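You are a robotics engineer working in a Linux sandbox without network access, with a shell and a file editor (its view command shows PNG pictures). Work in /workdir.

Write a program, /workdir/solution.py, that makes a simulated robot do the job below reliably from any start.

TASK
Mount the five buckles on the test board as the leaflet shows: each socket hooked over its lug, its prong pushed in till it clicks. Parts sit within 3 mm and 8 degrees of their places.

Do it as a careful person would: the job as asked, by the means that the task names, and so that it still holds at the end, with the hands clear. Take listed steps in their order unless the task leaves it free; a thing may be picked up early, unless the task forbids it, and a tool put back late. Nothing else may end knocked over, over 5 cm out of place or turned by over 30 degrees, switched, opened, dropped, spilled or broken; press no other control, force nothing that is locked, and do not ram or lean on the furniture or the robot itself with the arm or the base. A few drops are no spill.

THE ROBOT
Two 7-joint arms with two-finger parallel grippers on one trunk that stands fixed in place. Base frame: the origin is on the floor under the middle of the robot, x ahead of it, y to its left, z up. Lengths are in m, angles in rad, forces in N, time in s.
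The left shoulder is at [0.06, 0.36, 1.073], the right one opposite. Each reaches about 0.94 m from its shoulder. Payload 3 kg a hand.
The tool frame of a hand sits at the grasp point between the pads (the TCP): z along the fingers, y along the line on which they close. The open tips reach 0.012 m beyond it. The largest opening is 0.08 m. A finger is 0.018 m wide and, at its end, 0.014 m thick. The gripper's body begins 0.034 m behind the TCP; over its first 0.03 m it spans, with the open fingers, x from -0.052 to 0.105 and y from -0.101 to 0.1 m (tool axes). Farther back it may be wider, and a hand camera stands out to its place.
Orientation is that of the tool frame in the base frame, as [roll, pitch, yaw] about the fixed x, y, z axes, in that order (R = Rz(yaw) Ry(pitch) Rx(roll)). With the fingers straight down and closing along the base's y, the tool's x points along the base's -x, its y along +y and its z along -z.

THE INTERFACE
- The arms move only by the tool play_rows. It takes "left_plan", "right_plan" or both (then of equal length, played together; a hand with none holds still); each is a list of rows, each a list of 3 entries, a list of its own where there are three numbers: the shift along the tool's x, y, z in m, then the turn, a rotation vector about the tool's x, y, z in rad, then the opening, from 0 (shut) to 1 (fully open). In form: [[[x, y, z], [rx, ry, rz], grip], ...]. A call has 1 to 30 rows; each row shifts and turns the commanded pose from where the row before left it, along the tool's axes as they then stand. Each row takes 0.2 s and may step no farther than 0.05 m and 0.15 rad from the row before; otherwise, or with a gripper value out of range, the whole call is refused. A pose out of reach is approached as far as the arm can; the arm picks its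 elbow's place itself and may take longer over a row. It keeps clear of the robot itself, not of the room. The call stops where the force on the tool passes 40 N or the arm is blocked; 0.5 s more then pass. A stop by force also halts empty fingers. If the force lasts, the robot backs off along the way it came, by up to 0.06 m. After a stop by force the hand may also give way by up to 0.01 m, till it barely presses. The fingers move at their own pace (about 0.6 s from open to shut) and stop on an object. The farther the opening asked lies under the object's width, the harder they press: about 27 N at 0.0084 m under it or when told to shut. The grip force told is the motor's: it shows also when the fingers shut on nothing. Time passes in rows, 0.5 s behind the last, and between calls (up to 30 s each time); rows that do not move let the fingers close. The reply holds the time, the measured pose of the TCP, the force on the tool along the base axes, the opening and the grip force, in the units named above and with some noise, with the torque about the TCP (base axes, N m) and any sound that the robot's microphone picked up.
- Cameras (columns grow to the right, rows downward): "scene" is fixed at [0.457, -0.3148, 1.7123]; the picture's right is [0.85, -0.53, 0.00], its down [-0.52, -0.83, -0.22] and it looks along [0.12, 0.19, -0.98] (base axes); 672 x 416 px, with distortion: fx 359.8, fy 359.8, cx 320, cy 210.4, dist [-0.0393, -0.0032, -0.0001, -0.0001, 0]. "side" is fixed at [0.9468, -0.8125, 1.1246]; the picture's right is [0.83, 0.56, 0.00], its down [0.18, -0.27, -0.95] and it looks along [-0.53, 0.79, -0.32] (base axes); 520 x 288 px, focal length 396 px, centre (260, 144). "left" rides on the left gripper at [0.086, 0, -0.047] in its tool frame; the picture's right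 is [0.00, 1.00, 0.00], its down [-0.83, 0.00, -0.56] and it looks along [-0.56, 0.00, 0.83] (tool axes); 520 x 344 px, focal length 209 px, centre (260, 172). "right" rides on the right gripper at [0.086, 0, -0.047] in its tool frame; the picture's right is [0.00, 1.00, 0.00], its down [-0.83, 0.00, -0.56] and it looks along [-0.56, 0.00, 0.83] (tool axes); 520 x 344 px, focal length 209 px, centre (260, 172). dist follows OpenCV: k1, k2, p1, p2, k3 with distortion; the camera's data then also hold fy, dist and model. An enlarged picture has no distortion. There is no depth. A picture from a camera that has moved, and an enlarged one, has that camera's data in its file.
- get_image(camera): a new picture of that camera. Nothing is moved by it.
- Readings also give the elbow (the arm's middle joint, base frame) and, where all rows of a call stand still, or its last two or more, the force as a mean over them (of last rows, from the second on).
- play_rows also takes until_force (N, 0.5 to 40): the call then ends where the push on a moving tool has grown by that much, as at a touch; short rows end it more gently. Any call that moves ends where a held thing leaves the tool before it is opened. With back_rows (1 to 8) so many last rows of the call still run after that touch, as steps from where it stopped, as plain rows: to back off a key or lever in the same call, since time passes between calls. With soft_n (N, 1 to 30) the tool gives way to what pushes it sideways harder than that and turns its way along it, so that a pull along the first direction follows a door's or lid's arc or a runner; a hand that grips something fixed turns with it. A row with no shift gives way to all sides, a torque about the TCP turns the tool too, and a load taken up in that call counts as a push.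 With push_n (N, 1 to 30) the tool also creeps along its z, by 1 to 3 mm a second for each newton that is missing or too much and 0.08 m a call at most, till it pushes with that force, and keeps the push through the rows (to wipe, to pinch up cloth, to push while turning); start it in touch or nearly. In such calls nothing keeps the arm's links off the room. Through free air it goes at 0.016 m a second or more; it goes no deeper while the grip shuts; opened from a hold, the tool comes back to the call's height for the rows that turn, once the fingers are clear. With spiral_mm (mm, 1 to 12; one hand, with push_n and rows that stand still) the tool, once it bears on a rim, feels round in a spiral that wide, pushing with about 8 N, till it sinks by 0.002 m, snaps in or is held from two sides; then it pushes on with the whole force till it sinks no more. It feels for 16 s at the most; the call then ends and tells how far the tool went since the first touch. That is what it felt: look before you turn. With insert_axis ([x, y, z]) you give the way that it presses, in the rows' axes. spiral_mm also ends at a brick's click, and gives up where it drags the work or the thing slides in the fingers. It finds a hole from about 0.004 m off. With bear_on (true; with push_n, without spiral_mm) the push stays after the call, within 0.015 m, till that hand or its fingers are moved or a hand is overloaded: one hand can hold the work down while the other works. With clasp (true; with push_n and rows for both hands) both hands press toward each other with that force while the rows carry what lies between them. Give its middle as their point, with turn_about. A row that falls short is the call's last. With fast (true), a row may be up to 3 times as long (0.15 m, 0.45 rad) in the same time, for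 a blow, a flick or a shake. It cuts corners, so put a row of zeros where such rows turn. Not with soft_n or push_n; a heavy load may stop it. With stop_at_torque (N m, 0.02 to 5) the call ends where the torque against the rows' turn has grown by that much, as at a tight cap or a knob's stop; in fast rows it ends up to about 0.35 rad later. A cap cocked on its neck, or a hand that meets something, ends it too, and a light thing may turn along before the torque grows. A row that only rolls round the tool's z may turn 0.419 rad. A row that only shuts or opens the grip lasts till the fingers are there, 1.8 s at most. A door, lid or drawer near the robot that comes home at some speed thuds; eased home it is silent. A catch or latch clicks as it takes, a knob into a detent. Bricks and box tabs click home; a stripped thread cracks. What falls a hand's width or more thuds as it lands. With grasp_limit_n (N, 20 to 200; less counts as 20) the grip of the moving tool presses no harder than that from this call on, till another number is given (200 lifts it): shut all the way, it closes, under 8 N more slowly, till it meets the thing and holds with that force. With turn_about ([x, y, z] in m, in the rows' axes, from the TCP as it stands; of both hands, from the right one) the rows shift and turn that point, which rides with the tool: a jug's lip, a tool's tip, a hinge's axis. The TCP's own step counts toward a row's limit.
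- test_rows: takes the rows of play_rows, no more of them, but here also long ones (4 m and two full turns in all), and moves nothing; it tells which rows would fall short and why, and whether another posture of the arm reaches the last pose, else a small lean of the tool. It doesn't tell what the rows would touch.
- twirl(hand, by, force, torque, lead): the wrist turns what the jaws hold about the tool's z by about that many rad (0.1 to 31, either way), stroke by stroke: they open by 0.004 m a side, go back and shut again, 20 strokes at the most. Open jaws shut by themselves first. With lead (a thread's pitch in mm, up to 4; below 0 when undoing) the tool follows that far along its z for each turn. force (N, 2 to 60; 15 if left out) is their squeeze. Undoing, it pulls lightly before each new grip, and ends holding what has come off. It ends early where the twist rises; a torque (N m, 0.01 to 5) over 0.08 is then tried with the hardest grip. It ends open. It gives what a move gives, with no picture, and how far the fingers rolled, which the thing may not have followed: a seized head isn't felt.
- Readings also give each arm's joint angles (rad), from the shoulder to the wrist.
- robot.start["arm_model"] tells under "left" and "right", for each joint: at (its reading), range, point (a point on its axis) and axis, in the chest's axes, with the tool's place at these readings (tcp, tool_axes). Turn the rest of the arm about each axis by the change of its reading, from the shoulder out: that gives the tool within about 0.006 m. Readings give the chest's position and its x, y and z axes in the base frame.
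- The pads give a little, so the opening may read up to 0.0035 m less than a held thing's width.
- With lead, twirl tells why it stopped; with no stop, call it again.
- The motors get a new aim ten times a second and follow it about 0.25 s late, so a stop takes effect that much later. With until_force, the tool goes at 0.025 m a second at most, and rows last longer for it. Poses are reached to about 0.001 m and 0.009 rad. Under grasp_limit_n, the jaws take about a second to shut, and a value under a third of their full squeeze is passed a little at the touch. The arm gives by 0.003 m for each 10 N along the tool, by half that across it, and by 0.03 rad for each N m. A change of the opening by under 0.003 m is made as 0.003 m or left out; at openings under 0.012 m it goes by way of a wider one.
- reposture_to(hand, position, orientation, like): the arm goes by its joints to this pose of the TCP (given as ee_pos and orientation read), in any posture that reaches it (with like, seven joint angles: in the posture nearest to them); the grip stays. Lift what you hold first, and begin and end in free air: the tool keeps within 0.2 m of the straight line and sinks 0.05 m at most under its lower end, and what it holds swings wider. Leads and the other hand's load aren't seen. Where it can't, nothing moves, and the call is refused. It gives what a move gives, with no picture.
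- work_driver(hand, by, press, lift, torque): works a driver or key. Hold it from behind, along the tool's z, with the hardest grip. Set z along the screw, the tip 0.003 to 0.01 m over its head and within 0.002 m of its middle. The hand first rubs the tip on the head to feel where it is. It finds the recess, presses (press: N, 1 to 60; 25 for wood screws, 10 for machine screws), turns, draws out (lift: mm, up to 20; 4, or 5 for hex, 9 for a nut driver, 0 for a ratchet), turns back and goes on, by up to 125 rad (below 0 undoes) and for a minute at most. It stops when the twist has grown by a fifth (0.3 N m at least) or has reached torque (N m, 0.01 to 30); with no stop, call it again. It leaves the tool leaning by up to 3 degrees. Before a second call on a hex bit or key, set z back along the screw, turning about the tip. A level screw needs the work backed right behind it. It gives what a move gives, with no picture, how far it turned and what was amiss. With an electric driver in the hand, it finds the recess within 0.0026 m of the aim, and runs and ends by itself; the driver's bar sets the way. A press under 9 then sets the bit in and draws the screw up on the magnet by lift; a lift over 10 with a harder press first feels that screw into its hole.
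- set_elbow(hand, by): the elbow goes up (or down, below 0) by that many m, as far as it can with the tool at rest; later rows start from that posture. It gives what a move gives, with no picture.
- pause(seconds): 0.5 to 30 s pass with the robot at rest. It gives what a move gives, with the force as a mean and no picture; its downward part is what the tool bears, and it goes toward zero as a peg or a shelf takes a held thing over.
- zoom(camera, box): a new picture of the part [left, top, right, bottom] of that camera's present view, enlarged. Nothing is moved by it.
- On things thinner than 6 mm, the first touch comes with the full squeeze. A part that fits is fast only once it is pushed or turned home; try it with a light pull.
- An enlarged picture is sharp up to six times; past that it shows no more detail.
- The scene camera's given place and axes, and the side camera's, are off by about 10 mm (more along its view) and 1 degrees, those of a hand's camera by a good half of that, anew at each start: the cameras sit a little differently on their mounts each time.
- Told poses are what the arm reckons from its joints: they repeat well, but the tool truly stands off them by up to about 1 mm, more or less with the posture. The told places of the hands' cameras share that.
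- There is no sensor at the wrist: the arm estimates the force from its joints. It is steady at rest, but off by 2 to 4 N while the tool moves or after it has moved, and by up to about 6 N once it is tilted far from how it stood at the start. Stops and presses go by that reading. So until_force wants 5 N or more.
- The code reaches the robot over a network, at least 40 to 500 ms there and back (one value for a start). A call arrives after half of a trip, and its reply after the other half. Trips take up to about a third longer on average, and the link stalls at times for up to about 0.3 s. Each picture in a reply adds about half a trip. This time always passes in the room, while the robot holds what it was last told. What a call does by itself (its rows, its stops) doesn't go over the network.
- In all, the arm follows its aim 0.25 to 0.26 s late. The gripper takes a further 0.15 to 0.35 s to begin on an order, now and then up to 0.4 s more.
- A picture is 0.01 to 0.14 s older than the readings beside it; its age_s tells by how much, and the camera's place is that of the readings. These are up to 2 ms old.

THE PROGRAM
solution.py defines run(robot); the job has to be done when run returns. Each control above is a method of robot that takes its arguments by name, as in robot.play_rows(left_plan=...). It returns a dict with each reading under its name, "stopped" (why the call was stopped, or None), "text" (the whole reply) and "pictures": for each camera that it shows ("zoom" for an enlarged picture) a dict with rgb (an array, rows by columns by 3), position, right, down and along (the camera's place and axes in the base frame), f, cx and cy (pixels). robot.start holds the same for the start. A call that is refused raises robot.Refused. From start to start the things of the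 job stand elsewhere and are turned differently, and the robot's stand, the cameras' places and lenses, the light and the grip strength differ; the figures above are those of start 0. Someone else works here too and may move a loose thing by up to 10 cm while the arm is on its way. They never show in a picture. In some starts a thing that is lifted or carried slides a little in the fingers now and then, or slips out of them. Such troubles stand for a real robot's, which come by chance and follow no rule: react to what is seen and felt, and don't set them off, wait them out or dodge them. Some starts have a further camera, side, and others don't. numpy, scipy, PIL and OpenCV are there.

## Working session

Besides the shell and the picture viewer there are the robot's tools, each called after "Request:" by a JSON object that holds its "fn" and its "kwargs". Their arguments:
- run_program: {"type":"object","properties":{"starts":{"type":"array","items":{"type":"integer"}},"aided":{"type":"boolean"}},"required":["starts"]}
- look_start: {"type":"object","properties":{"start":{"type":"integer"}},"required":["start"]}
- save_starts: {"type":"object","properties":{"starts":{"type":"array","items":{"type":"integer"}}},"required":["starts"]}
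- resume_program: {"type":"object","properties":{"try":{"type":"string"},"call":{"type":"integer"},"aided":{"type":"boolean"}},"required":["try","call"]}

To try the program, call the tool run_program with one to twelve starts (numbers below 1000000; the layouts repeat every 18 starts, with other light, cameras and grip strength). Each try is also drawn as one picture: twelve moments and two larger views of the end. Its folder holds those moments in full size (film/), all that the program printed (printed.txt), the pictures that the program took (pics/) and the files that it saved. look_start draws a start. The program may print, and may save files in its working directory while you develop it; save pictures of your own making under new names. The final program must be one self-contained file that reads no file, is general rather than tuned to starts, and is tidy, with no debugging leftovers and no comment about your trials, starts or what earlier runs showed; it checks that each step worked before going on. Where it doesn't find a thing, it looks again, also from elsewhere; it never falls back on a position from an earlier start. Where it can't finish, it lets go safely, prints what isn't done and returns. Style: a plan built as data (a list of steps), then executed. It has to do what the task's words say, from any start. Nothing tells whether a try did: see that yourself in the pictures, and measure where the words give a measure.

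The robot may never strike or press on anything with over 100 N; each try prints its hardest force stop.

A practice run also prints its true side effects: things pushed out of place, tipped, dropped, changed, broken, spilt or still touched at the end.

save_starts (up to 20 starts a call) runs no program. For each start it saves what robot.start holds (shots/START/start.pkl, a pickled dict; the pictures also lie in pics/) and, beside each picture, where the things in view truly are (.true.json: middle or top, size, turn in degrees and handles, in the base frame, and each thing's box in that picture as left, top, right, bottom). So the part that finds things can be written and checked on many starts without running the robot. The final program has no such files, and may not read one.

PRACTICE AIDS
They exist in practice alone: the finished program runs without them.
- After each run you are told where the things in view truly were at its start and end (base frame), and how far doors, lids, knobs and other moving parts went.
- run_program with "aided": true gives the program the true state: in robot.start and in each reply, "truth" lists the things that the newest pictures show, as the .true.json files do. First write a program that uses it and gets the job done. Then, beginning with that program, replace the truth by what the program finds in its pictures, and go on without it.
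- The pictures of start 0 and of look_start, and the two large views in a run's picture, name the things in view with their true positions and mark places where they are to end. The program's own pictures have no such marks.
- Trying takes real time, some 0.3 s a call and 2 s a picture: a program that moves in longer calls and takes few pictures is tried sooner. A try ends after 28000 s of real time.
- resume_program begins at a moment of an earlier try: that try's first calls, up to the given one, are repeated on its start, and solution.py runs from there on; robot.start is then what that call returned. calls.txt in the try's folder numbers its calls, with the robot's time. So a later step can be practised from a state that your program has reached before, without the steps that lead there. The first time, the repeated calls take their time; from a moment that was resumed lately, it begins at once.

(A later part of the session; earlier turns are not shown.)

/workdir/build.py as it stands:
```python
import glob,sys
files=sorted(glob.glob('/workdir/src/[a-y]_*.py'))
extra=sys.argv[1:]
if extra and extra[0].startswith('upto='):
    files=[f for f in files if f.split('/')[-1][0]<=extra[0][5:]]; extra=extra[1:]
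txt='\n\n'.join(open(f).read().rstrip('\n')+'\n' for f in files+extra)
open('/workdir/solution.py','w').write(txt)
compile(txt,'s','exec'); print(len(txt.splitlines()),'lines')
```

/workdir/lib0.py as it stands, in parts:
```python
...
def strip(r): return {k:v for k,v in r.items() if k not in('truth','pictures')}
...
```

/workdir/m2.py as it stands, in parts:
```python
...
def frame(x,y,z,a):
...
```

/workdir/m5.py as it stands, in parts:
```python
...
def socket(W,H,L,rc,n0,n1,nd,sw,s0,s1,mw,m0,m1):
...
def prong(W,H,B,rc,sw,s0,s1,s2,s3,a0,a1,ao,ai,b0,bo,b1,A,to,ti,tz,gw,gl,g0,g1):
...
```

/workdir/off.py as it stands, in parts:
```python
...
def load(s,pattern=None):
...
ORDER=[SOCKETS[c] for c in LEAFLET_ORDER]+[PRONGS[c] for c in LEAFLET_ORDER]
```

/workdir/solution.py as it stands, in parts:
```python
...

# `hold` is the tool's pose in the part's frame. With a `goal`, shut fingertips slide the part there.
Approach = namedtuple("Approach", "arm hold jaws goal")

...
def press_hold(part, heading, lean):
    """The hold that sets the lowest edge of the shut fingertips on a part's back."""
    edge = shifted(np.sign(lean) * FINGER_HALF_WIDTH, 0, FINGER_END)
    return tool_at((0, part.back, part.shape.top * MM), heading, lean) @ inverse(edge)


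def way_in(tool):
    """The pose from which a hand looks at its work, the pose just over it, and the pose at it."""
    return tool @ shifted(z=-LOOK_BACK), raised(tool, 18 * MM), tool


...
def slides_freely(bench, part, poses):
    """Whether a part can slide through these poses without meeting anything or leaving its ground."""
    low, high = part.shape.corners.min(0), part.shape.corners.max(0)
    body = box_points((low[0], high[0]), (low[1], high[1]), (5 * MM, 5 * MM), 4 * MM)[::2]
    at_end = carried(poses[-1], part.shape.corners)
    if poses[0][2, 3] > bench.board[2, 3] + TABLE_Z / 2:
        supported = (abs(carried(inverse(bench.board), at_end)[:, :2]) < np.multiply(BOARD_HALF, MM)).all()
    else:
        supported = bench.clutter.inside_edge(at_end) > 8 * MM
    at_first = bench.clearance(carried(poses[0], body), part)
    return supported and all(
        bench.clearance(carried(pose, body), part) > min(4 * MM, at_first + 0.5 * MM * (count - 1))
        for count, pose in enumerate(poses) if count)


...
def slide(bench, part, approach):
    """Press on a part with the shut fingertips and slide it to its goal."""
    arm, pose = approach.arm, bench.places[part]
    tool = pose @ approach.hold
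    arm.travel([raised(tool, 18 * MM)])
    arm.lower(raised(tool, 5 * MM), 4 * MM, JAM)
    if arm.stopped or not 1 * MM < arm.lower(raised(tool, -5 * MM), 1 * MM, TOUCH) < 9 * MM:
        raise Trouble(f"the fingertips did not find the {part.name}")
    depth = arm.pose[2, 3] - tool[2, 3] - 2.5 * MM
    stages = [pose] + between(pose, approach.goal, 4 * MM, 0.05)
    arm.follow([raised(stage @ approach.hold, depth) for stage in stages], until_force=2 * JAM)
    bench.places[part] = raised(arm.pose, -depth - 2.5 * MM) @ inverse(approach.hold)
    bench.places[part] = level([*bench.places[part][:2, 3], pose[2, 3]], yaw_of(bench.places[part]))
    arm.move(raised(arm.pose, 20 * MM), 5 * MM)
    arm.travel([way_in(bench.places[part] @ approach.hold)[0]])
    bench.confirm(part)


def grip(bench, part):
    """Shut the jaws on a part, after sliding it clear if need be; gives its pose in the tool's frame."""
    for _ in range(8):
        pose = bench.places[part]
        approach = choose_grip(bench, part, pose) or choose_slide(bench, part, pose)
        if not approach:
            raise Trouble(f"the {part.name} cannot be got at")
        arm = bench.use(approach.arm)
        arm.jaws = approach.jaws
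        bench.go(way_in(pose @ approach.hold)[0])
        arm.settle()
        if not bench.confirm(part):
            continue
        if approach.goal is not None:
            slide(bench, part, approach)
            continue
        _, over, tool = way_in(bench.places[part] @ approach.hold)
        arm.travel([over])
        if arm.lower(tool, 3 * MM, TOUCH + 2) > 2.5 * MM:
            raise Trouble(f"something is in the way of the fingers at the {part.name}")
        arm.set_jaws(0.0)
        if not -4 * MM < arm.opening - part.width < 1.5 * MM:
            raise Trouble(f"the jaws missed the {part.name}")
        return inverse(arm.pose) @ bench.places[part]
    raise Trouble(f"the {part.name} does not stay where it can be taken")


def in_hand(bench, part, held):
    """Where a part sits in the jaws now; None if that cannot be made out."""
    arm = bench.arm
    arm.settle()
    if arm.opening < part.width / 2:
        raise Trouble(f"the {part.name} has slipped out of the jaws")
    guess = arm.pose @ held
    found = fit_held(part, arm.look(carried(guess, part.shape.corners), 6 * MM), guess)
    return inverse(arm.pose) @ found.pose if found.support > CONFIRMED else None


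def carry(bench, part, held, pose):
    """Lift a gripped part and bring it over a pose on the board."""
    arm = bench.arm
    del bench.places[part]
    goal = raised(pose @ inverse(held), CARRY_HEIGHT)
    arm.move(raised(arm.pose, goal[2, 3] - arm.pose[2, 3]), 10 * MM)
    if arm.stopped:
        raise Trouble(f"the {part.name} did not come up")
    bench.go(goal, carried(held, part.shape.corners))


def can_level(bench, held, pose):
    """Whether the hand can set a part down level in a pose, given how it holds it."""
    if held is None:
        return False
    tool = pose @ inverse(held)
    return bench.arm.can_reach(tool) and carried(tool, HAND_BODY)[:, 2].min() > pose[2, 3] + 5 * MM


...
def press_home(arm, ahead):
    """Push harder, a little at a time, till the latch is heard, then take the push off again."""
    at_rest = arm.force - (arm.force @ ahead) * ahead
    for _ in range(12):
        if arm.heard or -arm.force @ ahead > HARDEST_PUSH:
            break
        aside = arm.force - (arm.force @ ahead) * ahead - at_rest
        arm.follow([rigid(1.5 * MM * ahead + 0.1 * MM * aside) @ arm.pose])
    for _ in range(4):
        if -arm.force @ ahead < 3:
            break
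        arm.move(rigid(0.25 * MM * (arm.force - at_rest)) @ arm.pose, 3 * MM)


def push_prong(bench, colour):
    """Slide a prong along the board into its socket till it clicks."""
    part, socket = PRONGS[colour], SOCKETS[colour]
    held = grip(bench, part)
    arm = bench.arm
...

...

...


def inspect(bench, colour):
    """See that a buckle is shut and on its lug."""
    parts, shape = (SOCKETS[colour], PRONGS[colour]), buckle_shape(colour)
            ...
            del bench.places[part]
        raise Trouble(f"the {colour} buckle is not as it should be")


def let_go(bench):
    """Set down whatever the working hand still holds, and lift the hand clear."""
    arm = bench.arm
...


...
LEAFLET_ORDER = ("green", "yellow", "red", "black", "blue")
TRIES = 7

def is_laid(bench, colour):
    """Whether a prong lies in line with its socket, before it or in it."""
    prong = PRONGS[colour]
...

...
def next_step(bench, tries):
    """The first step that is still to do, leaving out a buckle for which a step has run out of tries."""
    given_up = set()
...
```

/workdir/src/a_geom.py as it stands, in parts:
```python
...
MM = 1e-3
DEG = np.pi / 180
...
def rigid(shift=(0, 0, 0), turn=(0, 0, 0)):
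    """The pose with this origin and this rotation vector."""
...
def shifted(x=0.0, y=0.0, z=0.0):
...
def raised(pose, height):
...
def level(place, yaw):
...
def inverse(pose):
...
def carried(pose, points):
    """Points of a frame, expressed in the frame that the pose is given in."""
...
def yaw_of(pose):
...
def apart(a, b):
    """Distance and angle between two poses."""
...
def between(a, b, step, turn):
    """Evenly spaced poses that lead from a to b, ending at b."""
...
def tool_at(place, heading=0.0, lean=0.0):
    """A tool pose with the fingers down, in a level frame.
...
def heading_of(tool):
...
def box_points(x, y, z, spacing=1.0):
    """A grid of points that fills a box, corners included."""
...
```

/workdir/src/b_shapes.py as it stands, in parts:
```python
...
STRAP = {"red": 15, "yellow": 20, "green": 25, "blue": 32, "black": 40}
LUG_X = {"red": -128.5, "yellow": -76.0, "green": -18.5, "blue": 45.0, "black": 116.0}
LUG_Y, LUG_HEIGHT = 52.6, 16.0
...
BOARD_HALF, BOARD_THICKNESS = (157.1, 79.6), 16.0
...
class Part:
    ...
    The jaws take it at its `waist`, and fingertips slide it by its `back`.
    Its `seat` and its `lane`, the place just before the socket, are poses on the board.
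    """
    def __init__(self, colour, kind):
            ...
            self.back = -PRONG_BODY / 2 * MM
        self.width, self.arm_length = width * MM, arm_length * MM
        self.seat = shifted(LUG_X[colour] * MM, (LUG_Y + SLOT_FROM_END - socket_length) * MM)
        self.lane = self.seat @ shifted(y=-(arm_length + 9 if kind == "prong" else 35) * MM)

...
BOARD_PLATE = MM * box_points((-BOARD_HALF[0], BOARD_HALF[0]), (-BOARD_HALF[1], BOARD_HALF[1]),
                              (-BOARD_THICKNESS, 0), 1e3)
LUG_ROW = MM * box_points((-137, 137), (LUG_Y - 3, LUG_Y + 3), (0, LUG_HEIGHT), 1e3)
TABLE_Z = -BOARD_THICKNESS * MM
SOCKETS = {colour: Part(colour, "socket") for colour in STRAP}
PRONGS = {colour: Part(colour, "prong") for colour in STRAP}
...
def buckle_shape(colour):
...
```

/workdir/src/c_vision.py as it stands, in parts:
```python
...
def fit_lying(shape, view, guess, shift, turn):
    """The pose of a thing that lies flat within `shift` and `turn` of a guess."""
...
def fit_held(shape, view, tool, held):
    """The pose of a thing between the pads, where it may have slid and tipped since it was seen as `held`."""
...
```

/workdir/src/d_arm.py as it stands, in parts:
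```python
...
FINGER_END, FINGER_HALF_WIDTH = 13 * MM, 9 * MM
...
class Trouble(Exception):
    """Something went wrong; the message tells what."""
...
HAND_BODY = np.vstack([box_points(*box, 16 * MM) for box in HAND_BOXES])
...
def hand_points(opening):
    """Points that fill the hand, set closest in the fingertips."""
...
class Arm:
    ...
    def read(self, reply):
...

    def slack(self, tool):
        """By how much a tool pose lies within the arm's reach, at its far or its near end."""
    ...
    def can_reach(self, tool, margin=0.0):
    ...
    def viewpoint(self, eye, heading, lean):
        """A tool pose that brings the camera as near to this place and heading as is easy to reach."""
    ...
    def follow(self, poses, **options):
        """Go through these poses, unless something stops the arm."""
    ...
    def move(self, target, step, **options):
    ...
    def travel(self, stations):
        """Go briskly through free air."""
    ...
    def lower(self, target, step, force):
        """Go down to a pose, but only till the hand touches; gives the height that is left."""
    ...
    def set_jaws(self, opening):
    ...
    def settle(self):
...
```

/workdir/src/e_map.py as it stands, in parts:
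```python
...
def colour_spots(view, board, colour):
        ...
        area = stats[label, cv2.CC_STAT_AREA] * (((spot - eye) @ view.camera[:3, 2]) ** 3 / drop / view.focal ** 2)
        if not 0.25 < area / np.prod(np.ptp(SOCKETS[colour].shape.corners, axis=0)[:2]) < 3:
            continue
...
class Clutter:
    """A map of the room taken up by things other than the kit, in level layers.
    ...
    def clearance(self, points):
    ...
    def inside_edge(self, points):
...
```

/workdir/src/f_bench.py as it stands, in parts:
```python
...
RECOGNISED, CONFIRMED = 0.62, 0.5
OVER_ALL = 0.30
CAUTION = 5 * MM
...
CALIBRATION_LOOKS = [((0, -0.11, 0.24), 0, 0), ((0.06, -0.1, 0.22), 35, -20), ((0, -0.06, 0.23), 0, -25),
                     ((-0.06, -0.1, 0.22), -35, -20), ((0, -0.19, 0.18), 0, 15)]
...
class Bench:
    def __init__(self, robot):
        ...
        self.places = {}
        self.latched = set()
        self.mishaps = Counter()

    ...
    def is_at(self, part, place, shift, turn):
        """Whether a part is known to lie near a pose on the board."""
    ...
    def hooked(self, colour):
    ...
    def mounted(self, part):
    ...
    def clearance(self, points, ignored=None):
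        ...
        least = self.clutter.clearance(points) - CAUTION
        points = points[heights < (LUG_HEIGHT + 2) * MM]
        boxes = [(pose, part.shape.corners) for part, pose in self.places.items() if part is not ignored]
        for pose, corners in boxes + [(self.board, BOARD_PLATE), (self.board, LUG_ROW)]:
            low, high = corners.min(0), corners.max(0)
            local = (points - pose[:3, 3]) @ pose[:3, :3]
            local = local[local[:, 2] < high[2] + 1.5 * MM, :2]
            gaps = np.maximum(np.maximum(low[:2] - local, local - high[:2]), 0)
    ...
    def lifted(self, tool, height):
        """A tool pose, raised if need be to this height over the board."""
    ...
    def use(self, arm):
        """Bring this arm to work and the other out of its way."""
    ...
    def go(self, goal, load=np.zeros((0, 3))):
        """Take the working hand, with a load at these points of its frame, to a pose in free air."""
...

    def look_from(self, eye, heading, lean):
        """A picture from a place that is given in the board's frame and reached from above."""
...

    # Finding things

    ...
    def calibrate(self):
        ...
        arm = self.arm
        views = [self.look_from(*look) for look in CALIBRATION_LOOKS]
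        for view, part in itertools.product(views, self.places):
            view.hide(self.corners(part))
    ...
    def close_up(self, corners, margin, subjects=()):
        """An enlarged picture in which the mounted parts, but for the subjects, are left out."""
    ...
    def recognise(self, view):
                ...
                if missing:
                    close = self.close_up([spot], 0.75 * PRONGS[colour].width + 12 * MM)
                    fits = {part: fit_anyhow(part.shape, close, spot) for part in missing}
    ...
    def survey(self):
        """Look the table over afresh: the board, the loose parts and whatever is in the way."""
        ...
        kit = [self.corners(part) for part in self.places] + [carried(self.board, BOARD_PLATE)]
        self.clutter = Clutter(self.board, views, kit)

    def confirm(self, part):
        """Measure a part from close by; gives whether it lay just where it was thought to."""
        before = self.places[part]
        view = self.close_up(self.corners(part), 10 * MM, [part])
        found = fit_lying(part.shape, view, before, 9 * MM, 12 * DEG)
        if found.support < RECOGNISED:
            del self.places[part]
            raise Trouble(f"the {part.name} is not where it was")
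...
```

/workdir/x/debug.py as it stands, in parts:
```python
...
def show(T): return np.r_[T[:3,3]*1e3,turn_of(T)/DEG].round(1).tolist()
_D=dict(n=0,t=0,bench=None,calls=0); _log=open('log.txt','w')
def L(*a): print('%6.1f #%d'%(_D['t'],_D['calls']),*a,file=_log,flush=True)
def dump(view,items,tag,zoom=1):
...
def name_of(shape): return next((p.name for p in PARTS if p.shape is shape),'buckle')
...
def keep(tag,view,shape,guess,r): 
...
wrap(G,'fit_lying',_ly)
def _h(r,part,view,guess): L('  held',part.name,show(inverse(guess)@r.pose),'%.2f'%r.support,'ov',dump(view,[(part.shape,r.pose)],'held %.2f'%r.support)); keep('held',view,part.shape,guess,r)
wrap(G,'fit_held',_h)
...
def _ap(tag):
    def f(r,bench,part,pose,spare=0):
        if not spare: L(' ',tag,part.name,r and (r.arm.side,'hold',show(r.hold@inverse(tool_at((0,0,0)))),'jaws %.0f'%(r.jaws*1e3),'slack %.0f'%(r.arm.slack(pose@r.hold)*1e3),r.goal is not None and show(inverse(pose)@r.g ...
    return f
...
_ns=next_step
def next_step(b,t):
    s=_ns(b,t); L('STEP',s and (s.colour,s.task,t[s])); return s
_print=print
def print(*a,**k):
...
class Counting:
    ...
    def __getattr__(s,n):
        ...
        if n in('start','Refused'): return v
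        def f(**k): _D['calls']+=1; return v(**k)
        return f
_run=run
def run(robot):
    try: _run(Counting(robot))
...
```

View /workdir/tmp/p.png

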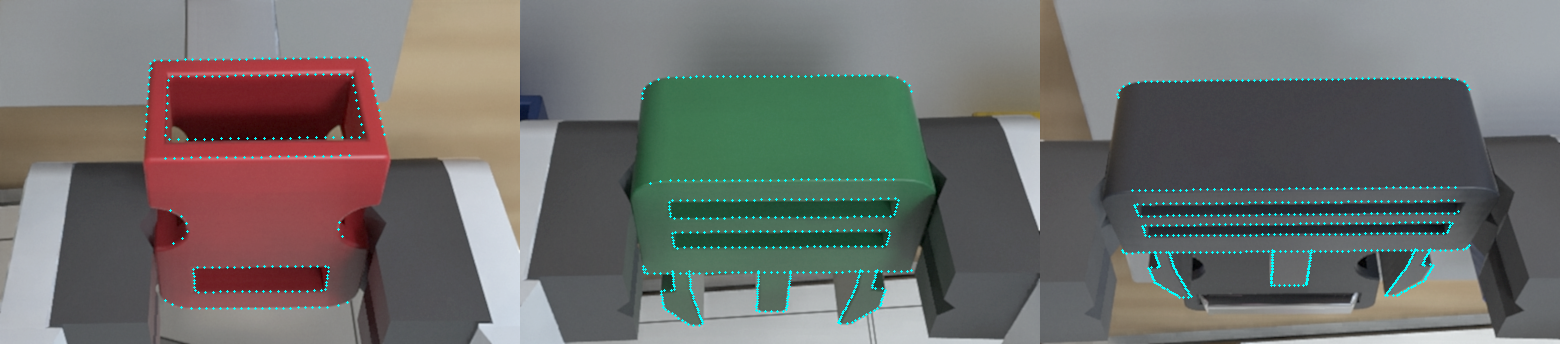

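```bash
cd /workdir && python3 - <<'EOF'
t=open('src/b_shapes.py').read()
t=t.replace('''    Its `seat` and its `lane`, the place just before the socket, are poses on the board.''','''    Its `seat`, and its `lane` on the free ground before that, are poses on the board.''')
t=t.replace('''        self.width, self.arm_length = width * MM, arm_length * MM
''','''        self.size = np.ptp(self.shape.corners, axis=0)
''')
t=t.replace('''(arm_length + 9 if kind == "prong" else 35)''','''(arm_length + 24 if kind == "prong" else 72)''')
t=t.replace('''LUG_ROW = MM * box_points((-137, 137), (LUG_Y - 3, LUG_Y + 3), (0, LUG_HEIGHT), 1e3)
''','''LUGS = [MM * box_points((x - STRAP[colour] / 2, x + STRAP[colour] / 2), (LUG_Y - 3, LUG_Y + 3), (0, LUG_HEIGHT), 1e3)
        for colour, x in LUG_X.items()]
''')
open('src/b_shapes.py','w').write(t)

t=open('src/e_map.py').read()
t=t.replace("np.prod(np.ptp(SOCKETS[colour].shape.corners, axis=0)[:2])","np.prod(SOCKETS[colour].size[:2])")
open('src/e_map.py','w').write(t)

t=open('src/f_bench.py').read()
t=t.replace("boxes + [(self.board, BOARD_PLATE), (self.board, LUG_ROW)]:","boxes + [(self.board, corners) for corners in (BOARD_PLATE, *LUGS)] if len(points) else ():")
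t=t.replace('''        points = points[heights < (LUG_HEIGHT + 2) * MM]
        boxes = [(pose, part.shape.corners) for part, pose in self.places.items() if part is not ignored]
        for pose, corners in boxes + [(self.board, corners) for corners in (BOARD_PLATE, *LUGS)] if len(points) else ():
''','''        points = points[heights < (LUG_HEIGHT + 2) * MM]
        if not len(points):
            return least
        boxes = [(pose, part.shape.corners) for part, pose in self.places.items() if part is not ignored]
        for pose, corners in boxes + [(self.board, corners) for corners in (BOARD_PLATE, *LUGS)]:
''')
t=t.replace('''        self.latched = set()
''','''        self.surveyed = False
        self.latched, self.passed = set(), set()
''')
a=t.index('    def look_from'); b=t.index('    # Finding things')
t=t[:a]+'''    def look_from(self, eye, heading, lean, over=OVER_ALL):
        """A picture from a place that is given in the board's frame and reached at the height `over`."""
        arm = self.arm
        goal = arm.viewpoint(carried(self.board, eye), yaw_of(self.board) + heading * DEG, lean * DEG)
        arm.travel([self.lifted(arm.pose, over), self.lifted(goal, over), goal])
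        arm.settle()
        return arm.look()

'''+t[b:]
t=t.replace('''        views = [self.look_from(*look) for look in CALIBRATION_LOOKS]
''','''        first, *others = CALIBRATION_LOOKS
        views = [self.look_from(*first)] + [self.look_from(*look, over=0.13) for look in others]
''')
t=t.replace("0.75 * PRONGS[colour].width","0.75 * PRONGS[colour].size[0]")
t=t.replace('''        self.clutter = Clutter(self.board, views, kit)
''','''        self.clutter = Clutter(self.board, views, kit)
        self.surveyed = True

    def find(self, part):
        if not self.surveyed or part not in self.places:
            self.survey()
        if part not in self.places:
            raise Trouble(f"the {part.name} is nowhere to be seen")
''')
t=t.replace('''self.close_up(self.corners(part), 10 * MM, [part])
        found = fit_lying(part.shape, view, before, 9 * MM, 12 * DEG)''','''self.close_up(self.corners(part), 12 * MM, [part])
        found = fit_lying(part.shape, view, before, 12 * MM, 15 * DEG)''')
open('src/f_bench.py','w').write(t)
EOF
cat > src/g_plan.py <<'EOF'
# ---------------------------------------------------------------------------
# Choosing how to take a part, or how to slide it to where it can be taken
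# ---------------------------------------------------------------------------

# `hold` is the tool's pose in the part's frame. With a `goal`, shut fingertips slide the part there.
Approach = namedtuple("Approach", "arm hold jaws goal")

TIP_GAP = 2.5 * MM
LOOK_BACK = 75 * MM
CARRY_HEIGHT = 32 * MM

# Headings and leans of the hand in degrees. Mounting needs the jaws on a part's sides and the camera behind it.
MOUNTING_GRIPS = [(0, lean) for lean in (0, 10, 18)]
ALL_GRIPS = list(itertools.product((0, 90, -90, 180), (0, 10, 18, -12, -25)))
PRESSES = list(itertools.product(range(-180, 180, 15), (0, 18, -20, -35)))


def grip_hold(part, heading, lean):
    """The hold that sets the pads low on a part's sides or, if the heading is crosswise, on its ends."""
    spot = part.waist if abs(np.cos(heading)) > 0.5 else part.shape.middle[1]
    height = TIP_GAP + FINGER_END * np.cos(lean) + FINGER_HALF_WIDTH * abs(np.sin(lean))
    return level((0, spot, 0), heading) @ tool_at((0, -9 * MM * np.sin(lean), height), 0, lean)


def press_hold(part, heading, lean):
    """The hold that sets the lowest edge of the shut fingertips on a part's back."""
    edge = shifted(np.sign(lean) * FINGER_HALF_WIDTH, 0, FINGER_END)
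    return tool_at((0, part.back, part.shape.top * MM), heading, lean) @ inverse(edge)


def span(part, hold):
    """How wide a part is between the jaws."""
    return abs(hold[:3, 1]) @ part.size


def way_in(tool):
    """The pose from which a hand looks at its work, the pose just over it, and the pose at it."""
    return tool @ shifted(z=-LOOK_BACK), raised(tool, 18 * MM), tool


def room_for(bench, part, tools, jaws):
    return min(bench.clearance(carried(tool, hand_points(jaws)), part) for tool in tools)


def choose_grip(bench, part, pose, mounting, spare=0.0):
    """The best way to take a part from this pose to its seat, or else to its lane; or None."""
    needed = 1.5 * MM * (1 + min(bench.mishaps[part], 3)) + spare
    goal = bench.board @ (part.seat if mounting else part.lane)
    options = []
    for arm, (heading, lean) in itertools.product(bench.arms, MOUNTING_GRIPS if mounting else ALL_GRIPS):
        hold = grip_hold(part, heading * DEG, lean * DEG)
        taking, leaving = way_in(pose @ hold), way_in(goal @ hold)
        if all(arm.can_reach(tool, 3 * MM + spare) for tool in taking) and \
                all(arm.can_reach(tool, (15 if mounting else 3) * MM) for tool in leaving):
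            strain = max(0.0, 1 - min(arm.slack(tool) for tool in taking + leaving) / (30 * MM))
            cost = abs(lean) / 18 + 5 * bool(heading) + 4 * strain + 2 * (arm is not bench.arm)
            options.append((cost, arm, hold, taking if mounting else taking + leaving))
    for _, arm, hold, tools in sorted(options, key=lambda option: option[0]):
        for play in (9 * MM, 5 * MM):
            if all(room_for(bench, part, [tool], span(part, hold) + play) > needed for tool in tools):
                return Approach(arm, hold, span(part, hold) + play, None)
    return None


def slides_freely(bench, part, poses):
    """Whether a part can slide through these poses without meeting anything or leaving its ground."""
    low, high = part.shape.corners.min(0), part.shape.corners.max(0)
    body = box_points((low[0], high[0]), (low[1], high[1]), (5 * MM, 5 * MM), 4 * MM)[::2]
    at_end = carried(poses[-1], part.shape.corners)
    if poses[0][2, 3] > bench.board[2, 3] + TABLE_Z / 2:
        supported = (abs(carried(inverse(bench.board), at_end)[:, :2]) < np.multiply(BOARD_HALF, MM)).all()
    else:
        supported = bench.clutter.inside_edge(at_end) > 8 * MM
    at_first = bench.clearance(carried(poses[0], body), part)
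    return supported and all(
        bench.clearance(carried(pose, body), part) > min(4 * MM, at_first + 0.5 * MM * (count - 1))
        for count, pose in enumerate(poses) if count)


def choose_slide(bench, part, pose):
    """The shortest straight slide after which a part can be taken; or None."""
    presses = []
    for arm, (heading, lean) in itertools.product(bench.arms, PRESSES):
        hold = press_hold(part, heading * DEG, lean * DEG)
        tools = way_in(pose @ hold)
        if all(arm.can_reach(tool, 5 * MM) for tool in tools):
            room = room_for(bench, part, tools, 0.0)
            if room > 2 * MM:
                cost = abs(lean) / 30 + abs(heading) / 180 + 2 * (arm is not bench.arm)
                presses.append((cost - 2 * min(room, arm.slack(tools[-1]), 20 * MM) / (20 * MM), arm, hold))
    presses.sort(key=lambda press: press[0])
    for distance, bearing in itertools.product((12, 24, 36, 50, 70, 95, 125, 160, 200), range(0, 360, 15)):
        goal = rigid(distance * MM * np.array([np.cos(bearing * DEG), np.sin(bearing * DEG), 0])) @ pose
        poses = [pose] + between(pose, goal, 6 * MM, 1)
        if not (presses and slides_freely(bench, part, poses) and choose_grip(bench, part, goal, False, 5 * MM)):
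            continue
        for _, arm, hold in presses:
            tools = [stage @ hold for stage in poses[::-2]] + [way_in(goal @ hold)[0]]
            if all(arm.can_reach(tool, 5 * MM) for tool in tools) and room_for(bench, part, tools, 0.0) > 2 * MM:
                return Approach(arm, hold, 0.0, goal)
    return None
EOF
cat > src/h_steps.py <<'EOF'
# ---------------------------------------------------------------------------
# The steps
# ---------------------------------------------------------------------------

TOUCH, JAM, HARDEST_PUSH = 6, 11, 31
LUG_TRIALS = MM * np.array([(0, 0), (0, 1.7), (0, -1.7), (1.7, 0), (-1.7, 0), (0, 3.2), (0, -3.2)])


def draw_back(bench, part, pose):
    """Lift the hand off a part that should now lie in a pose, and see how it lies."""
    arm = bench.arm
    bench.places[part] = pose
    look = way_in(arm.pose)[0]
    arm.move(raised(arm.pose, 22 * MM), 6 * MM)
    arm.travel([look])
    bench.confirm(part)


def slide(bench, part, approach):
    """Press lightly on a part with the shut fingertips and slide it to its goal."""
    arm, pose = approach.arm, bench.places[part]
    _, over, tool = way_in(pose @ approach.hold)
    arm.travel([over])
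    arm.lower(raised(tool, 5 * MM), 4 * MM, JAM)
    if arm.stopped or abs(arm.lower(raised(tool, -5 * MM), 1 * MM, TOUCH) - 5 * MM) > 4 * MM:
        raise Trouble(f"the fingertips did not find the {part.name}")
    start = arm.pose
    pressed = raised(start, -2 * MM)
    arm.follow([pressed] + between(pressed, approach.goal @ inverse(pose) @ pressed, 4 * MM, 1), until_force=2 * JAM)
    draw_back(bench, part, shifted(*(arm.pose - start)[:2, 3]) @ pose)


def grip(bench, part, mounting):
    """Shut the jaws on a part, after sliding it clear if need be; gives its pose in the tool's frame."""
    for _ in range(8):
        pose = bench.places[part]
        approach = choose_grip(bench, part, pose, mounting)
        if not approach and not mounting:
            approach = choose_slide(bench, part, pose)
        if not approach:
            raise Trouble(f"the {part.name} cannot be got at")
        arm = bench.use(approach.arm)
        arm.jaws = approach.jaws
        bench.go(way_in(pose @ approach.hold)[0])
        arm.settle()
        if not bench.confirm(part):
            continue
        if approach.goal is not None:
            slide(bench, part, approach)
            continue
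        _, over, tool = way_in(bench.places[part] @ approach.hold)
        arm.travel([over])
        if arm.lower(tool, 3 * MM, TOUCH + 2) > 2.5 * MM:
            raise Trouble(f"something is in the way of the fingers at the {part.name}")
        arm.set_jaws(0.0)
        shortfall = span(part, approach.hold) - arm.opening
        if not -1.5 * MM < shortfall < 9 * MM:
            raise Trouble(f"the jaws missed the {part.name}")
        # Taken by its ends, a prong is shoved forward till a pad meets its middle tine.
        return inverse(arm.pose) @ bench.places[part] @ shifted(y=abs(approach.hold[1, 1]) * shortfall / 2)
    raise Trouble(f"the {part.name} does not stay where it can be taken")


def carry(bench, part, held, pose):
    """Lift a gripped part and bring it over a pose on the board."""
    arm = bench.arm
    bench.places.pop(part, None)
    goal = raised(pose @ inverse(held), CARRY_HEIGHT)
    arm.move(raised(arm.pose, goal[2, 3] - arm.pose[2, 3]), 10 * MM)
    if arm.stopped:
        raise Trouble(f"the {part.name} did not come up")
    bench.go(goal, carried(held, part.shape.corners))


def in_hand(bench, part, held):
    """Where a part sits in the jaws now, given where it sat before."""
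    arm = bench.arm
    arm.settle()
    if arm.opening < part.size[0] / 2:
        raise Trouble(f"the {part.name} has slipped out of the jaws")
    view = arm.look(carried(arm.pose @ held, part.shape.corners), 8 * MM)
    found = fit_held(part.shape, view, arm.pose, held)
    return inverse(arm.pose) @ found.pose if found.support > CONFIRMED else held


def can_level(bench, held, pose):
    """Whether the hand can set a part down level in a pose, given how it holds it."""
    tool = pose @ inverse(held)
    return bench.arm.can_reach(tool) and bench.clearance(carried(tool, HAND_BODY)) > -CAUTION


def release(bench, part, pose):
    bench.arm.set_jaws(bench.arm.opening + 9 * MM)
    draw_back(bench, part, pose)


def set_down(bench, part, held):
    """Carry a gripped part to its lane and lay it down there."""
    arm, lane = bench.arm, bench.board @ part.lane
    carry(bench, part, held, lane)
    seen = in_hand(bench, part, held)
    tool = lane @ inverse(seen if can_level(bench, seen, lane) else held)
    arm.travel([raised(tool, CARRY_HEIGHT)])
    arm.lower(raised(tool, 6 * MM), 3 * MM, TOUCH)
    if not arm.stopped:
        arm.lower(raised(tool, -2 * MM), 1 * MM, TOUCH)
    release(bench, part, lane)


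def lay(bench, part):
    """Take a part whichever way it can be taken and lay it square in its lane."""
    set_down(bench, part, grip(bench, part, mounting=False))


def hook(bench, socket):
    """Lower a socket's slot over its lug, feeling round for it if need be."""
    seat = bench.board @ socket.seat
    held = seen = grip(bench, socket, mounting=True)
    arm = bench.arm
    carry(bench, socket, held, seat)
    for trial in LUG_TRIALS:
        seen = in_hand(bench, socket, seen)
        if not can_level(bench, seen, seat):
            break
        tool = seat @ shifted(*trial) @ inverse(seen)
        arm.move(raised(tool, CARRY_HEIGHT), 4 * MM)
        arm.move(raised(tool, (LUG_HEIGHT + 4) * MM), 3 * MM)
        arm.settle()
        down = raised(tool, -1 * MM)
        left = arm.lower(down, 1 * MM, TOUCH + 2)
        if 3.5 * MM < left < (LUG_HEIGHT - 1) * MM:
            left = arm.lower(raised(arm.pose, -left), 1 * MM, JAM)
        if left < 4 * MM:
            release(bench, socket, seat)
            return
        arm.move(raised(arm.pose, CARRY_HEIGHT - left), 4 * MM)
    set_down(bench, socket, held)


def press_home(arm, ahead):
    """Push harder, a little at a time, till the latch is heard, then take the push off again."""
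    at_rest = arm.force - (arm.force @ ahead) * ahead
    for _ in range(12):
        if arm.clicked() or -arm.force @ ahead > HARDEST_PUSH:
            break
        aside = arm.force - (arm.force @ ahead) * ahead - at_rest
        arm.follow([rigid(1.5 * MM * ahead + 0.1 * MM * aside) @ arm.pose])
    for _ in range(4):
        if -arm.force @ ahead < 3:
            break
        arm.move(rigid(0.25 * MM * (arm.force - at_rest)) @ arm.pose, 3 * MM)


def holds_a_pull(arm, ahead):
    arm.move(rigid(-8 * MM * ahead) @ arm.pose, 1 * MM, until_force=TOUCH)
    return bool(arm.stopped)


def push(bench, prong):
    """Slide a prong along the board into its socket till it clicks."""
    held = grip(bench, prong, mounting=True)
    arm = bench.arm
    mouth = level(bench.places[SOCKETS[prong.colour]][:3, 3], yaw_of(bench.board))
    ahead = mouth[:3, 1]

    def depth():
        return ((arm.pose @ held)[:3, 3] - mouth[:3, 3]) @ ahead

    def tool(at_depth):
        return mouth @ shifted(0, at_depth, -0.8 * MM) @ inverse(held)

    start, arm.heard = depth(), ""
    arm.move(tool(min(start + 2 * MM, 0.0)), 2 * MM, until_force=JAM)
    arm.move(tool(0.0), 2.5 * MM, until_force=JAM)
    if depth() < -4 * MM:
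        arm.move(tool(prong.lane[1, 3] - prong.seat[1, 3]), 3 * MM)
        raise Trouble(f"the {prong.name} catches on its socket")
    press_home(arm, ahead)
    if not (arm.clicked() or holds_a_pull(arm, ahead)):
        raise Trouble(f"the {prong.name} did not click")
    arm.set_jaws(arm.opening + 9 * MM)
    arm.move(raised(arm.pose, 22 * MM), 6 * MM)
    bench.places[prong] = mouth
    bench.latched.add(prong.colour)
    inspect(bench, prong)


def inspect(bench, prong):
    """See that a buckle is shut and on its lug."""
    colour, seat = prong.colour, bench.board @ prong.seat
    parts, shape = (SOCKETS[colour], prong), buckle_shape(colour)
    bench.go(way_in(seat @ tool_at((0, 5 * MM, 20 * MM), 0, 10 * DEG))[0])
    found = fit_lying(shape, bench.close_up(carried(seat, shape.corners), 6 * MM, parts), seat, 5 * MM, 8 * DEG)
    bench.places.update(dict.fromkeys(parts, found.pose))
    if found.support < CONFIRMED or not bench.hooked(colour):
        bench.latched.discard(colour)
        for part in parts:
            del bench.places[part]
        raise Trouble(f"the {colour} buckle is not as it should be")


def sign_off(bench, prong):
    inspect(bench, prong)
    bench.passed.add(prong.colour)


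def let_go(bench):
    """Set down whatever the working hand still holds, and lift the hand clear."""
    arm = bench.arm
    if not arm or not arm.calibrated:
        return
    arm.settle()
    if arm.jaws == 0 and arm.opening > 5 * MM:
        arm.lower(raised(arm.pose, bench.board[2, 3] + TABLE_Z + FINGER_END - arm.pose[2, 3]), 2 * MM, TOUCH)
        arm.set_jaws(arm.opening + 9 * MM)
    arm.move(bench.lifted(arm.pose, 0.08), 8 * MM)


# ---------------------------------------------------------------------------
# The plan
# ---------------------------------------------------------------------------

Step = namedtuple("Step", "task part action done")

LEAFLET_ORDER = ("green", "yellow", "red", "black", "blue")
TRIES = 7


def is_handy(bench, socket):
    """Whether a socket can go straight to its lug, or is there already."""
    return bench.mounted(socket) or (
        socket in bench.places and choose_grip(bench, socket, bench.places[socket], mounting=True) is not None)


def is_lined_up(bench, prong):
    """Whether a prong lies in line with its socket, before it or in it."""
    stages = [prong.lane] + between(prong.lane, prong.seat, 3 * MM, 1)
    return any(bench.is_at(prong, stage, 6 * MM, 12 * DEG) for stage in stages)


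def has_passed(bench, prong):
    return prong.colour in bench.passed


PLAN = [
    *(step for colour in LEAFLET_ORDER for step in (
        Step("lay it where the jaws have room", SOCKETS[colour], lay, is_handy),
        Step("hook it over its lug", SOCKETS[colour], hook, Bench.mounted))),
    *(step for colour in LEAFLET_ORDER for step in (
        Step("lay it before its socket", PRONGS[colour], lay, is_lined_up),
        Step("push it in till it clicks", PRONGS[colour], push, Bench.mounted))),
    *(Step("see that its buckle still holds", PRONGS[colour], sign_off, has_passed) for colour in STRAP)]


def next_step(bench, tries):
    """The first step that is still to do, leaving out a buckle for which a step has run out of tries."""
    given_up = set()
    for step in PLAN:
        if step.part.colour not in given_up and not step.done(bench, step.part):
            if tries[step] < TRIES:
                return step
            given_up.add(step.part.colour)
    return None


def perform(bench, step):
    """Do a step, unless a fresh look at the table shows that another is due."""
    if bench.surveyed and step.part in bench.places:
        step.action(bench, step.part)
    else:
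        bench.survey()
        if step.part not in bench.places:
            raise Trouble("it is nowhere to be seen")


def attempt(bench, label, action, *arguments):
    """Run an action and tell whether it got through."""
    try:
        action(bench, *arguments)
        return True
    except (Trouble, bench.robot.Refused) as trouble:
        print(f"{label}: {trouble}")
        return False


def run(robot):
    bench, tries = Bench(robot), Counter()
    while step := next_step(bench, tries):
        tries[step] += 1
        if not attempt(bench, f"{step.part.name}, {step.task}", perform, step):
            bench.mishaps[step.part] += 1
            bench.surveyed = False
            attempt(bench, "letting go", let_go)
    attempt(bench, "withdrawing", Bench.park)
    for step in PLAN:
        if not step.done(bench, step.part):
            print(f"Not done: {step.part.name}, {step.task}.")
EOF
python3 - <<'EOF'
t=open('/workdir/src/f_bench.py').read()
a=t.index("\n    def find(self, part):"); b=t.index("\n    def confirm")
t=t[:a]+t[b:]
open('/workdir/src/f_bench.py','w').write(t)
t=open('/workdir/src/d_arm.py').read()
t=t.replace('''    def slack(self''','''    def clicked(self):
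        return "snap" in self.heard or "click" in self.heard

    def slack(self''')
open('/workdir/src/d_arm.py','w').write(t)
t=open('/workdir/src/h_steps.py').read()
t=t.replace("TRIES = 7","TRIES = 10")
open('/workdir/src/h_steps.py','w').write(t)
t=open('/workdir/x/debug.py').read()
t=t.replace("def _h(r,part,view,guess): L('  held',part.name,show(inverse(guess)@r.pose),'%.2f'%r.support,'ov',dump(view,[(part.shape,r.pose)],'held %.2f'%r.support)); keep('held',view,part.shape,guess,r)",
"def _h(r,shape,view,tool,held): L('  held',name_of(shape),show(inverse(tool@held)@r.pose),'%.2f'%r.support,'ov',dump(view,[(shape,r.pose)],'held %.2f'%r.support)); keep('held',view,shape,(tool,held),r)")
t=t.replace("def f(r,bench,part,pose,spare=0):\n        if not spare:","def f(r,bench,part,pose,mounting=None,spare=0):\n        if not spare and not _D.get('quiet'):")
t=t.replace("    s=_ns(b,t); L('STEP',s and (s.colour,s.task,t[s])); return s","    _D['quiet']=1; s=_ns(b,t); _D['quiet']=0; L('STEP',s and (s.part.name,s.task,t[s])); return s")
t=t.replace("        def f(**k): _D['calls']+=1; return v(**k)","        def f(**k):\n            _D['calls']+=1; r=v(**k)\n            if _D.get('gf') is None and max(r.get('right_gripper_force',0),r.get('left_gripper_force',0))>5: _D['gf']=1; L('gripforce',r.get('right_gripper_force'),r.get('left_gripper_force'))\n            return r")
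open('/workdir/x/debug.py','w').write(t)
EOF
cd /workdir && cat > t7.py <<'EOF'
from off import *
def desc(a): 
    h=a.hold; return a.arm.side[0]+'%d/%d'%(round(heading_of(h)/DEG),round(np.arcsin((level((0,0,0),-heading_of(h))@h)[1,2])/DEG))
for s in range(18):
    b=load(s); out=[]; t0=time.time()
    for part in ORDER:
        o=''
        if part.kind=='prong' or not is_handy(b,part):
            a=choose_grip(b,part,b.places[part],False)
            if not a:
                a=choose_slide(b,part,b.places[part])
                if not a: out.append('[FAIL %s]'%part.name); continue
                o+='[SLIDE %s %s %.0f]'%(part.name,desc(a),apart(a.goal,b.places[part])[0]*1e3); b.places[part]=a.goal; b.arm=a.arm
                a=choose_grip(b,part,a.goal,False)
            o+=desc(a)+'>'; b.arm=a.arm; b.places[part]=b.board@part.lane
        a=choose_grip(b,part,b.places[part],True)
        o+=desc(a) if a else 'FAIL'; b.arm=a.arm if a else b.arm
        b.places[part]=b.board@part.seat; out.append(o.replace('0/0','').replace('9>','90>'))
    print(s,' '.join(out),'%.1fs'%(time.time()-t0))
EOF
python3 t7.py
```

```text
0 r-90>r r r r r r>r r90>r r>r r>r r>r 0.1s
1 l-90>l l r r r r-90>r r>r r>r r-90>r [SLIDE blue prong r105/-35 12]r0/10>r 0.2s
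2 r r r r r r>r r>r r>r r-90>r r>r 0.1s
3 r r r r r r-90>r r>r r>r r-90>r [SLIDE blue prong r45/18 36]r0/10>r 0.5s
4 r r r r r r>r r>r r>r r-90/10>r r0/18>r 0.1s
5 r0/10 r90>r r r r r18>r r>r r>r r>r r0/10>r 0.1s
6 r r r r r r>r r>r r>r r0/-12>r r>r 0.1s
7 r0/18 r r r r r>r r>r r>r r-90>r r-90/10>r 0.1s
8 r-90/18>r r r r r r-90>r r>r r>r r-90>r r0/10>r 0.1s
9 l l l r>FAIL r0/18 r>r r>r r>r [SLIDE black prong r120/-35 50]r0/18>r0/10 [SLIDE blue prong r150/-35 50]r0/18>r 0.9s
10 l-90>l l l r r r>r r>r r>r r-90>r [SLIDE blue prong r120/-35 24]r0/18>r 0.2s
11 r r r r r r>r r>r r>r r-90>r r>r 0.1s
12 [SLIDE green socket r0/18 12]r0/18>r r r r r r>r r>r r>r r-90>r r>r 0.4s
13 [SLIDE green socket r-15/18 24]r90/-25>r r r r r r-90>r r>r r>r r>r r0/18>r 0.9s
14 r r r r r r>r r>r r>r r-90>r r0/10>r 0.1s
15 r r r r r r-90>r r>r r>r r>r r>r 0.1s
16 r r r r r r0/18>r r>r r>r r0/18>r r90/10>r 0.1s
17 r0/10>l r0/18 r0/10 l90/18>l r0/18>l l-90>l r>r0/10 l>l0/10 l-90>l l-90>l 0.1s
```

```bash
cd /workdir && python3 - <<'EOF'
from off import *
b=load(9)
for part in (SOCKETS['black'],PRONGS['black'],SOCKETS['blue'],PRONGS['blue']):
    for arm in b.arms:
        print(part.name,arm.side,[[round(arm.slack(t)*1e3) for t in way_in(b.board@part.seat@grip_hold(part,0,l*DEG))] for l in (0,10,18)])
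EOF
```

```text
black socket left [[-75, -80, -82], [-62, -70, -73], [-54, -65, -67]]
black socket right [[-29, -34, -36], [15, -3, -6], [46, 18, 14]]
black prong left [[-61, -66, -69], [-51, -59, -62], [-46, -55, -58]]
black prong right [[17, 12, 9], [60, 42, 39], [91, 62, 58]]
blue socket left [[-7, -13, -15], [7, -3, -5], [15, 3, 0]]
blue socket right [[-3, -9, -11], [42, 23, 20], [74, 44, 40]]
blue prong left [[6, 1, -2], [17, 9, 6], [24, 13, 10]]
blue prong right [[40, 34, 31], [84, 65, 62], [116, 86, 82]]
```

```bash
cd /workdir && sed -i 's/arm.can_reach(tool, (15 if mounting else 3) \* MM)/arm.can_reach(tool, 10 * MM)/' src/g_plan.py && python3 t7.py | grep -c FAIL; python3 build.py x/debug.py; cat > summ.py <<'EOF'
import sys,glob,re,ast
for d in sorted(sum((glob.glob(f'/workdir/runs/{a}*') for a in sys.argv[1:]),[]),key=lambda p:(p.split('_')[0],int(p.split('start')[-1]))):
    L=open(d+'/log.txt').read().splitlines(); notes=[]; sups=[]; snaps=[]; lug=[]; step=''; prev=None; gf=''
    for l in L:
        t=l[:13].split('#')[0].strip()
        if 'STEP' in l: step=l
        if 'gripforce' in l: gf=max(map(float,l.split()[-2:]))
        if 'PRINT' in l or 'STOP' in l or 'Error' in l or ('HEARD' in l and 'snap' not in l): notes.append(l[:150])
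        if 'SLIDE' in l: notes.append(l[:42])
        m=re.search(r'held (\w+ \w+) (\[.*?\]) ([\d.]+) ov (\d+)',l)
        if m:
            v=ast.literal_eval(m[2]); sups.append(float(m[3]))
            if max(map(abs,v))>2.5 or float(m[3])<.6: notes.append(l[:110])
        m=re.search(r'lying (.*?) moved (\[.*?\]) at \[.*?\] ([\d.]+) ov (\d+)',l)
        if m:
            v=ast.literal_eval(m[2]); sups.append(float(m[3]))
            if max(map(abs,v))>3.5 or float(m[3])<.68: notes.append(l[:140])
        if 'press' in l:
            f=ast.literal_eval('['+re.sub(r'\s+',',',l.split('[')[-1].strip(' ]').strip())+']')
            if prev=='snap': snaps.append(round(-f[1]))
        if 'lower left' in l and 'hook' in step: lug.append(l.split('left')[1].split()[0])
        if 'survey missing' in l and '[]' not in l: notes.append(l)
        prev='snap' if 'HEARD snap' in l else None
    print(d.split('/')[-1],'t',L[-1][:7],'grip',gf,'minsup %.2f'%min(sups or [0]),'snaps',snaps,'lower',' '.join(lug))
    for n in notes: print('    ',n)
EOF
```

```text
0
1549 lines
```

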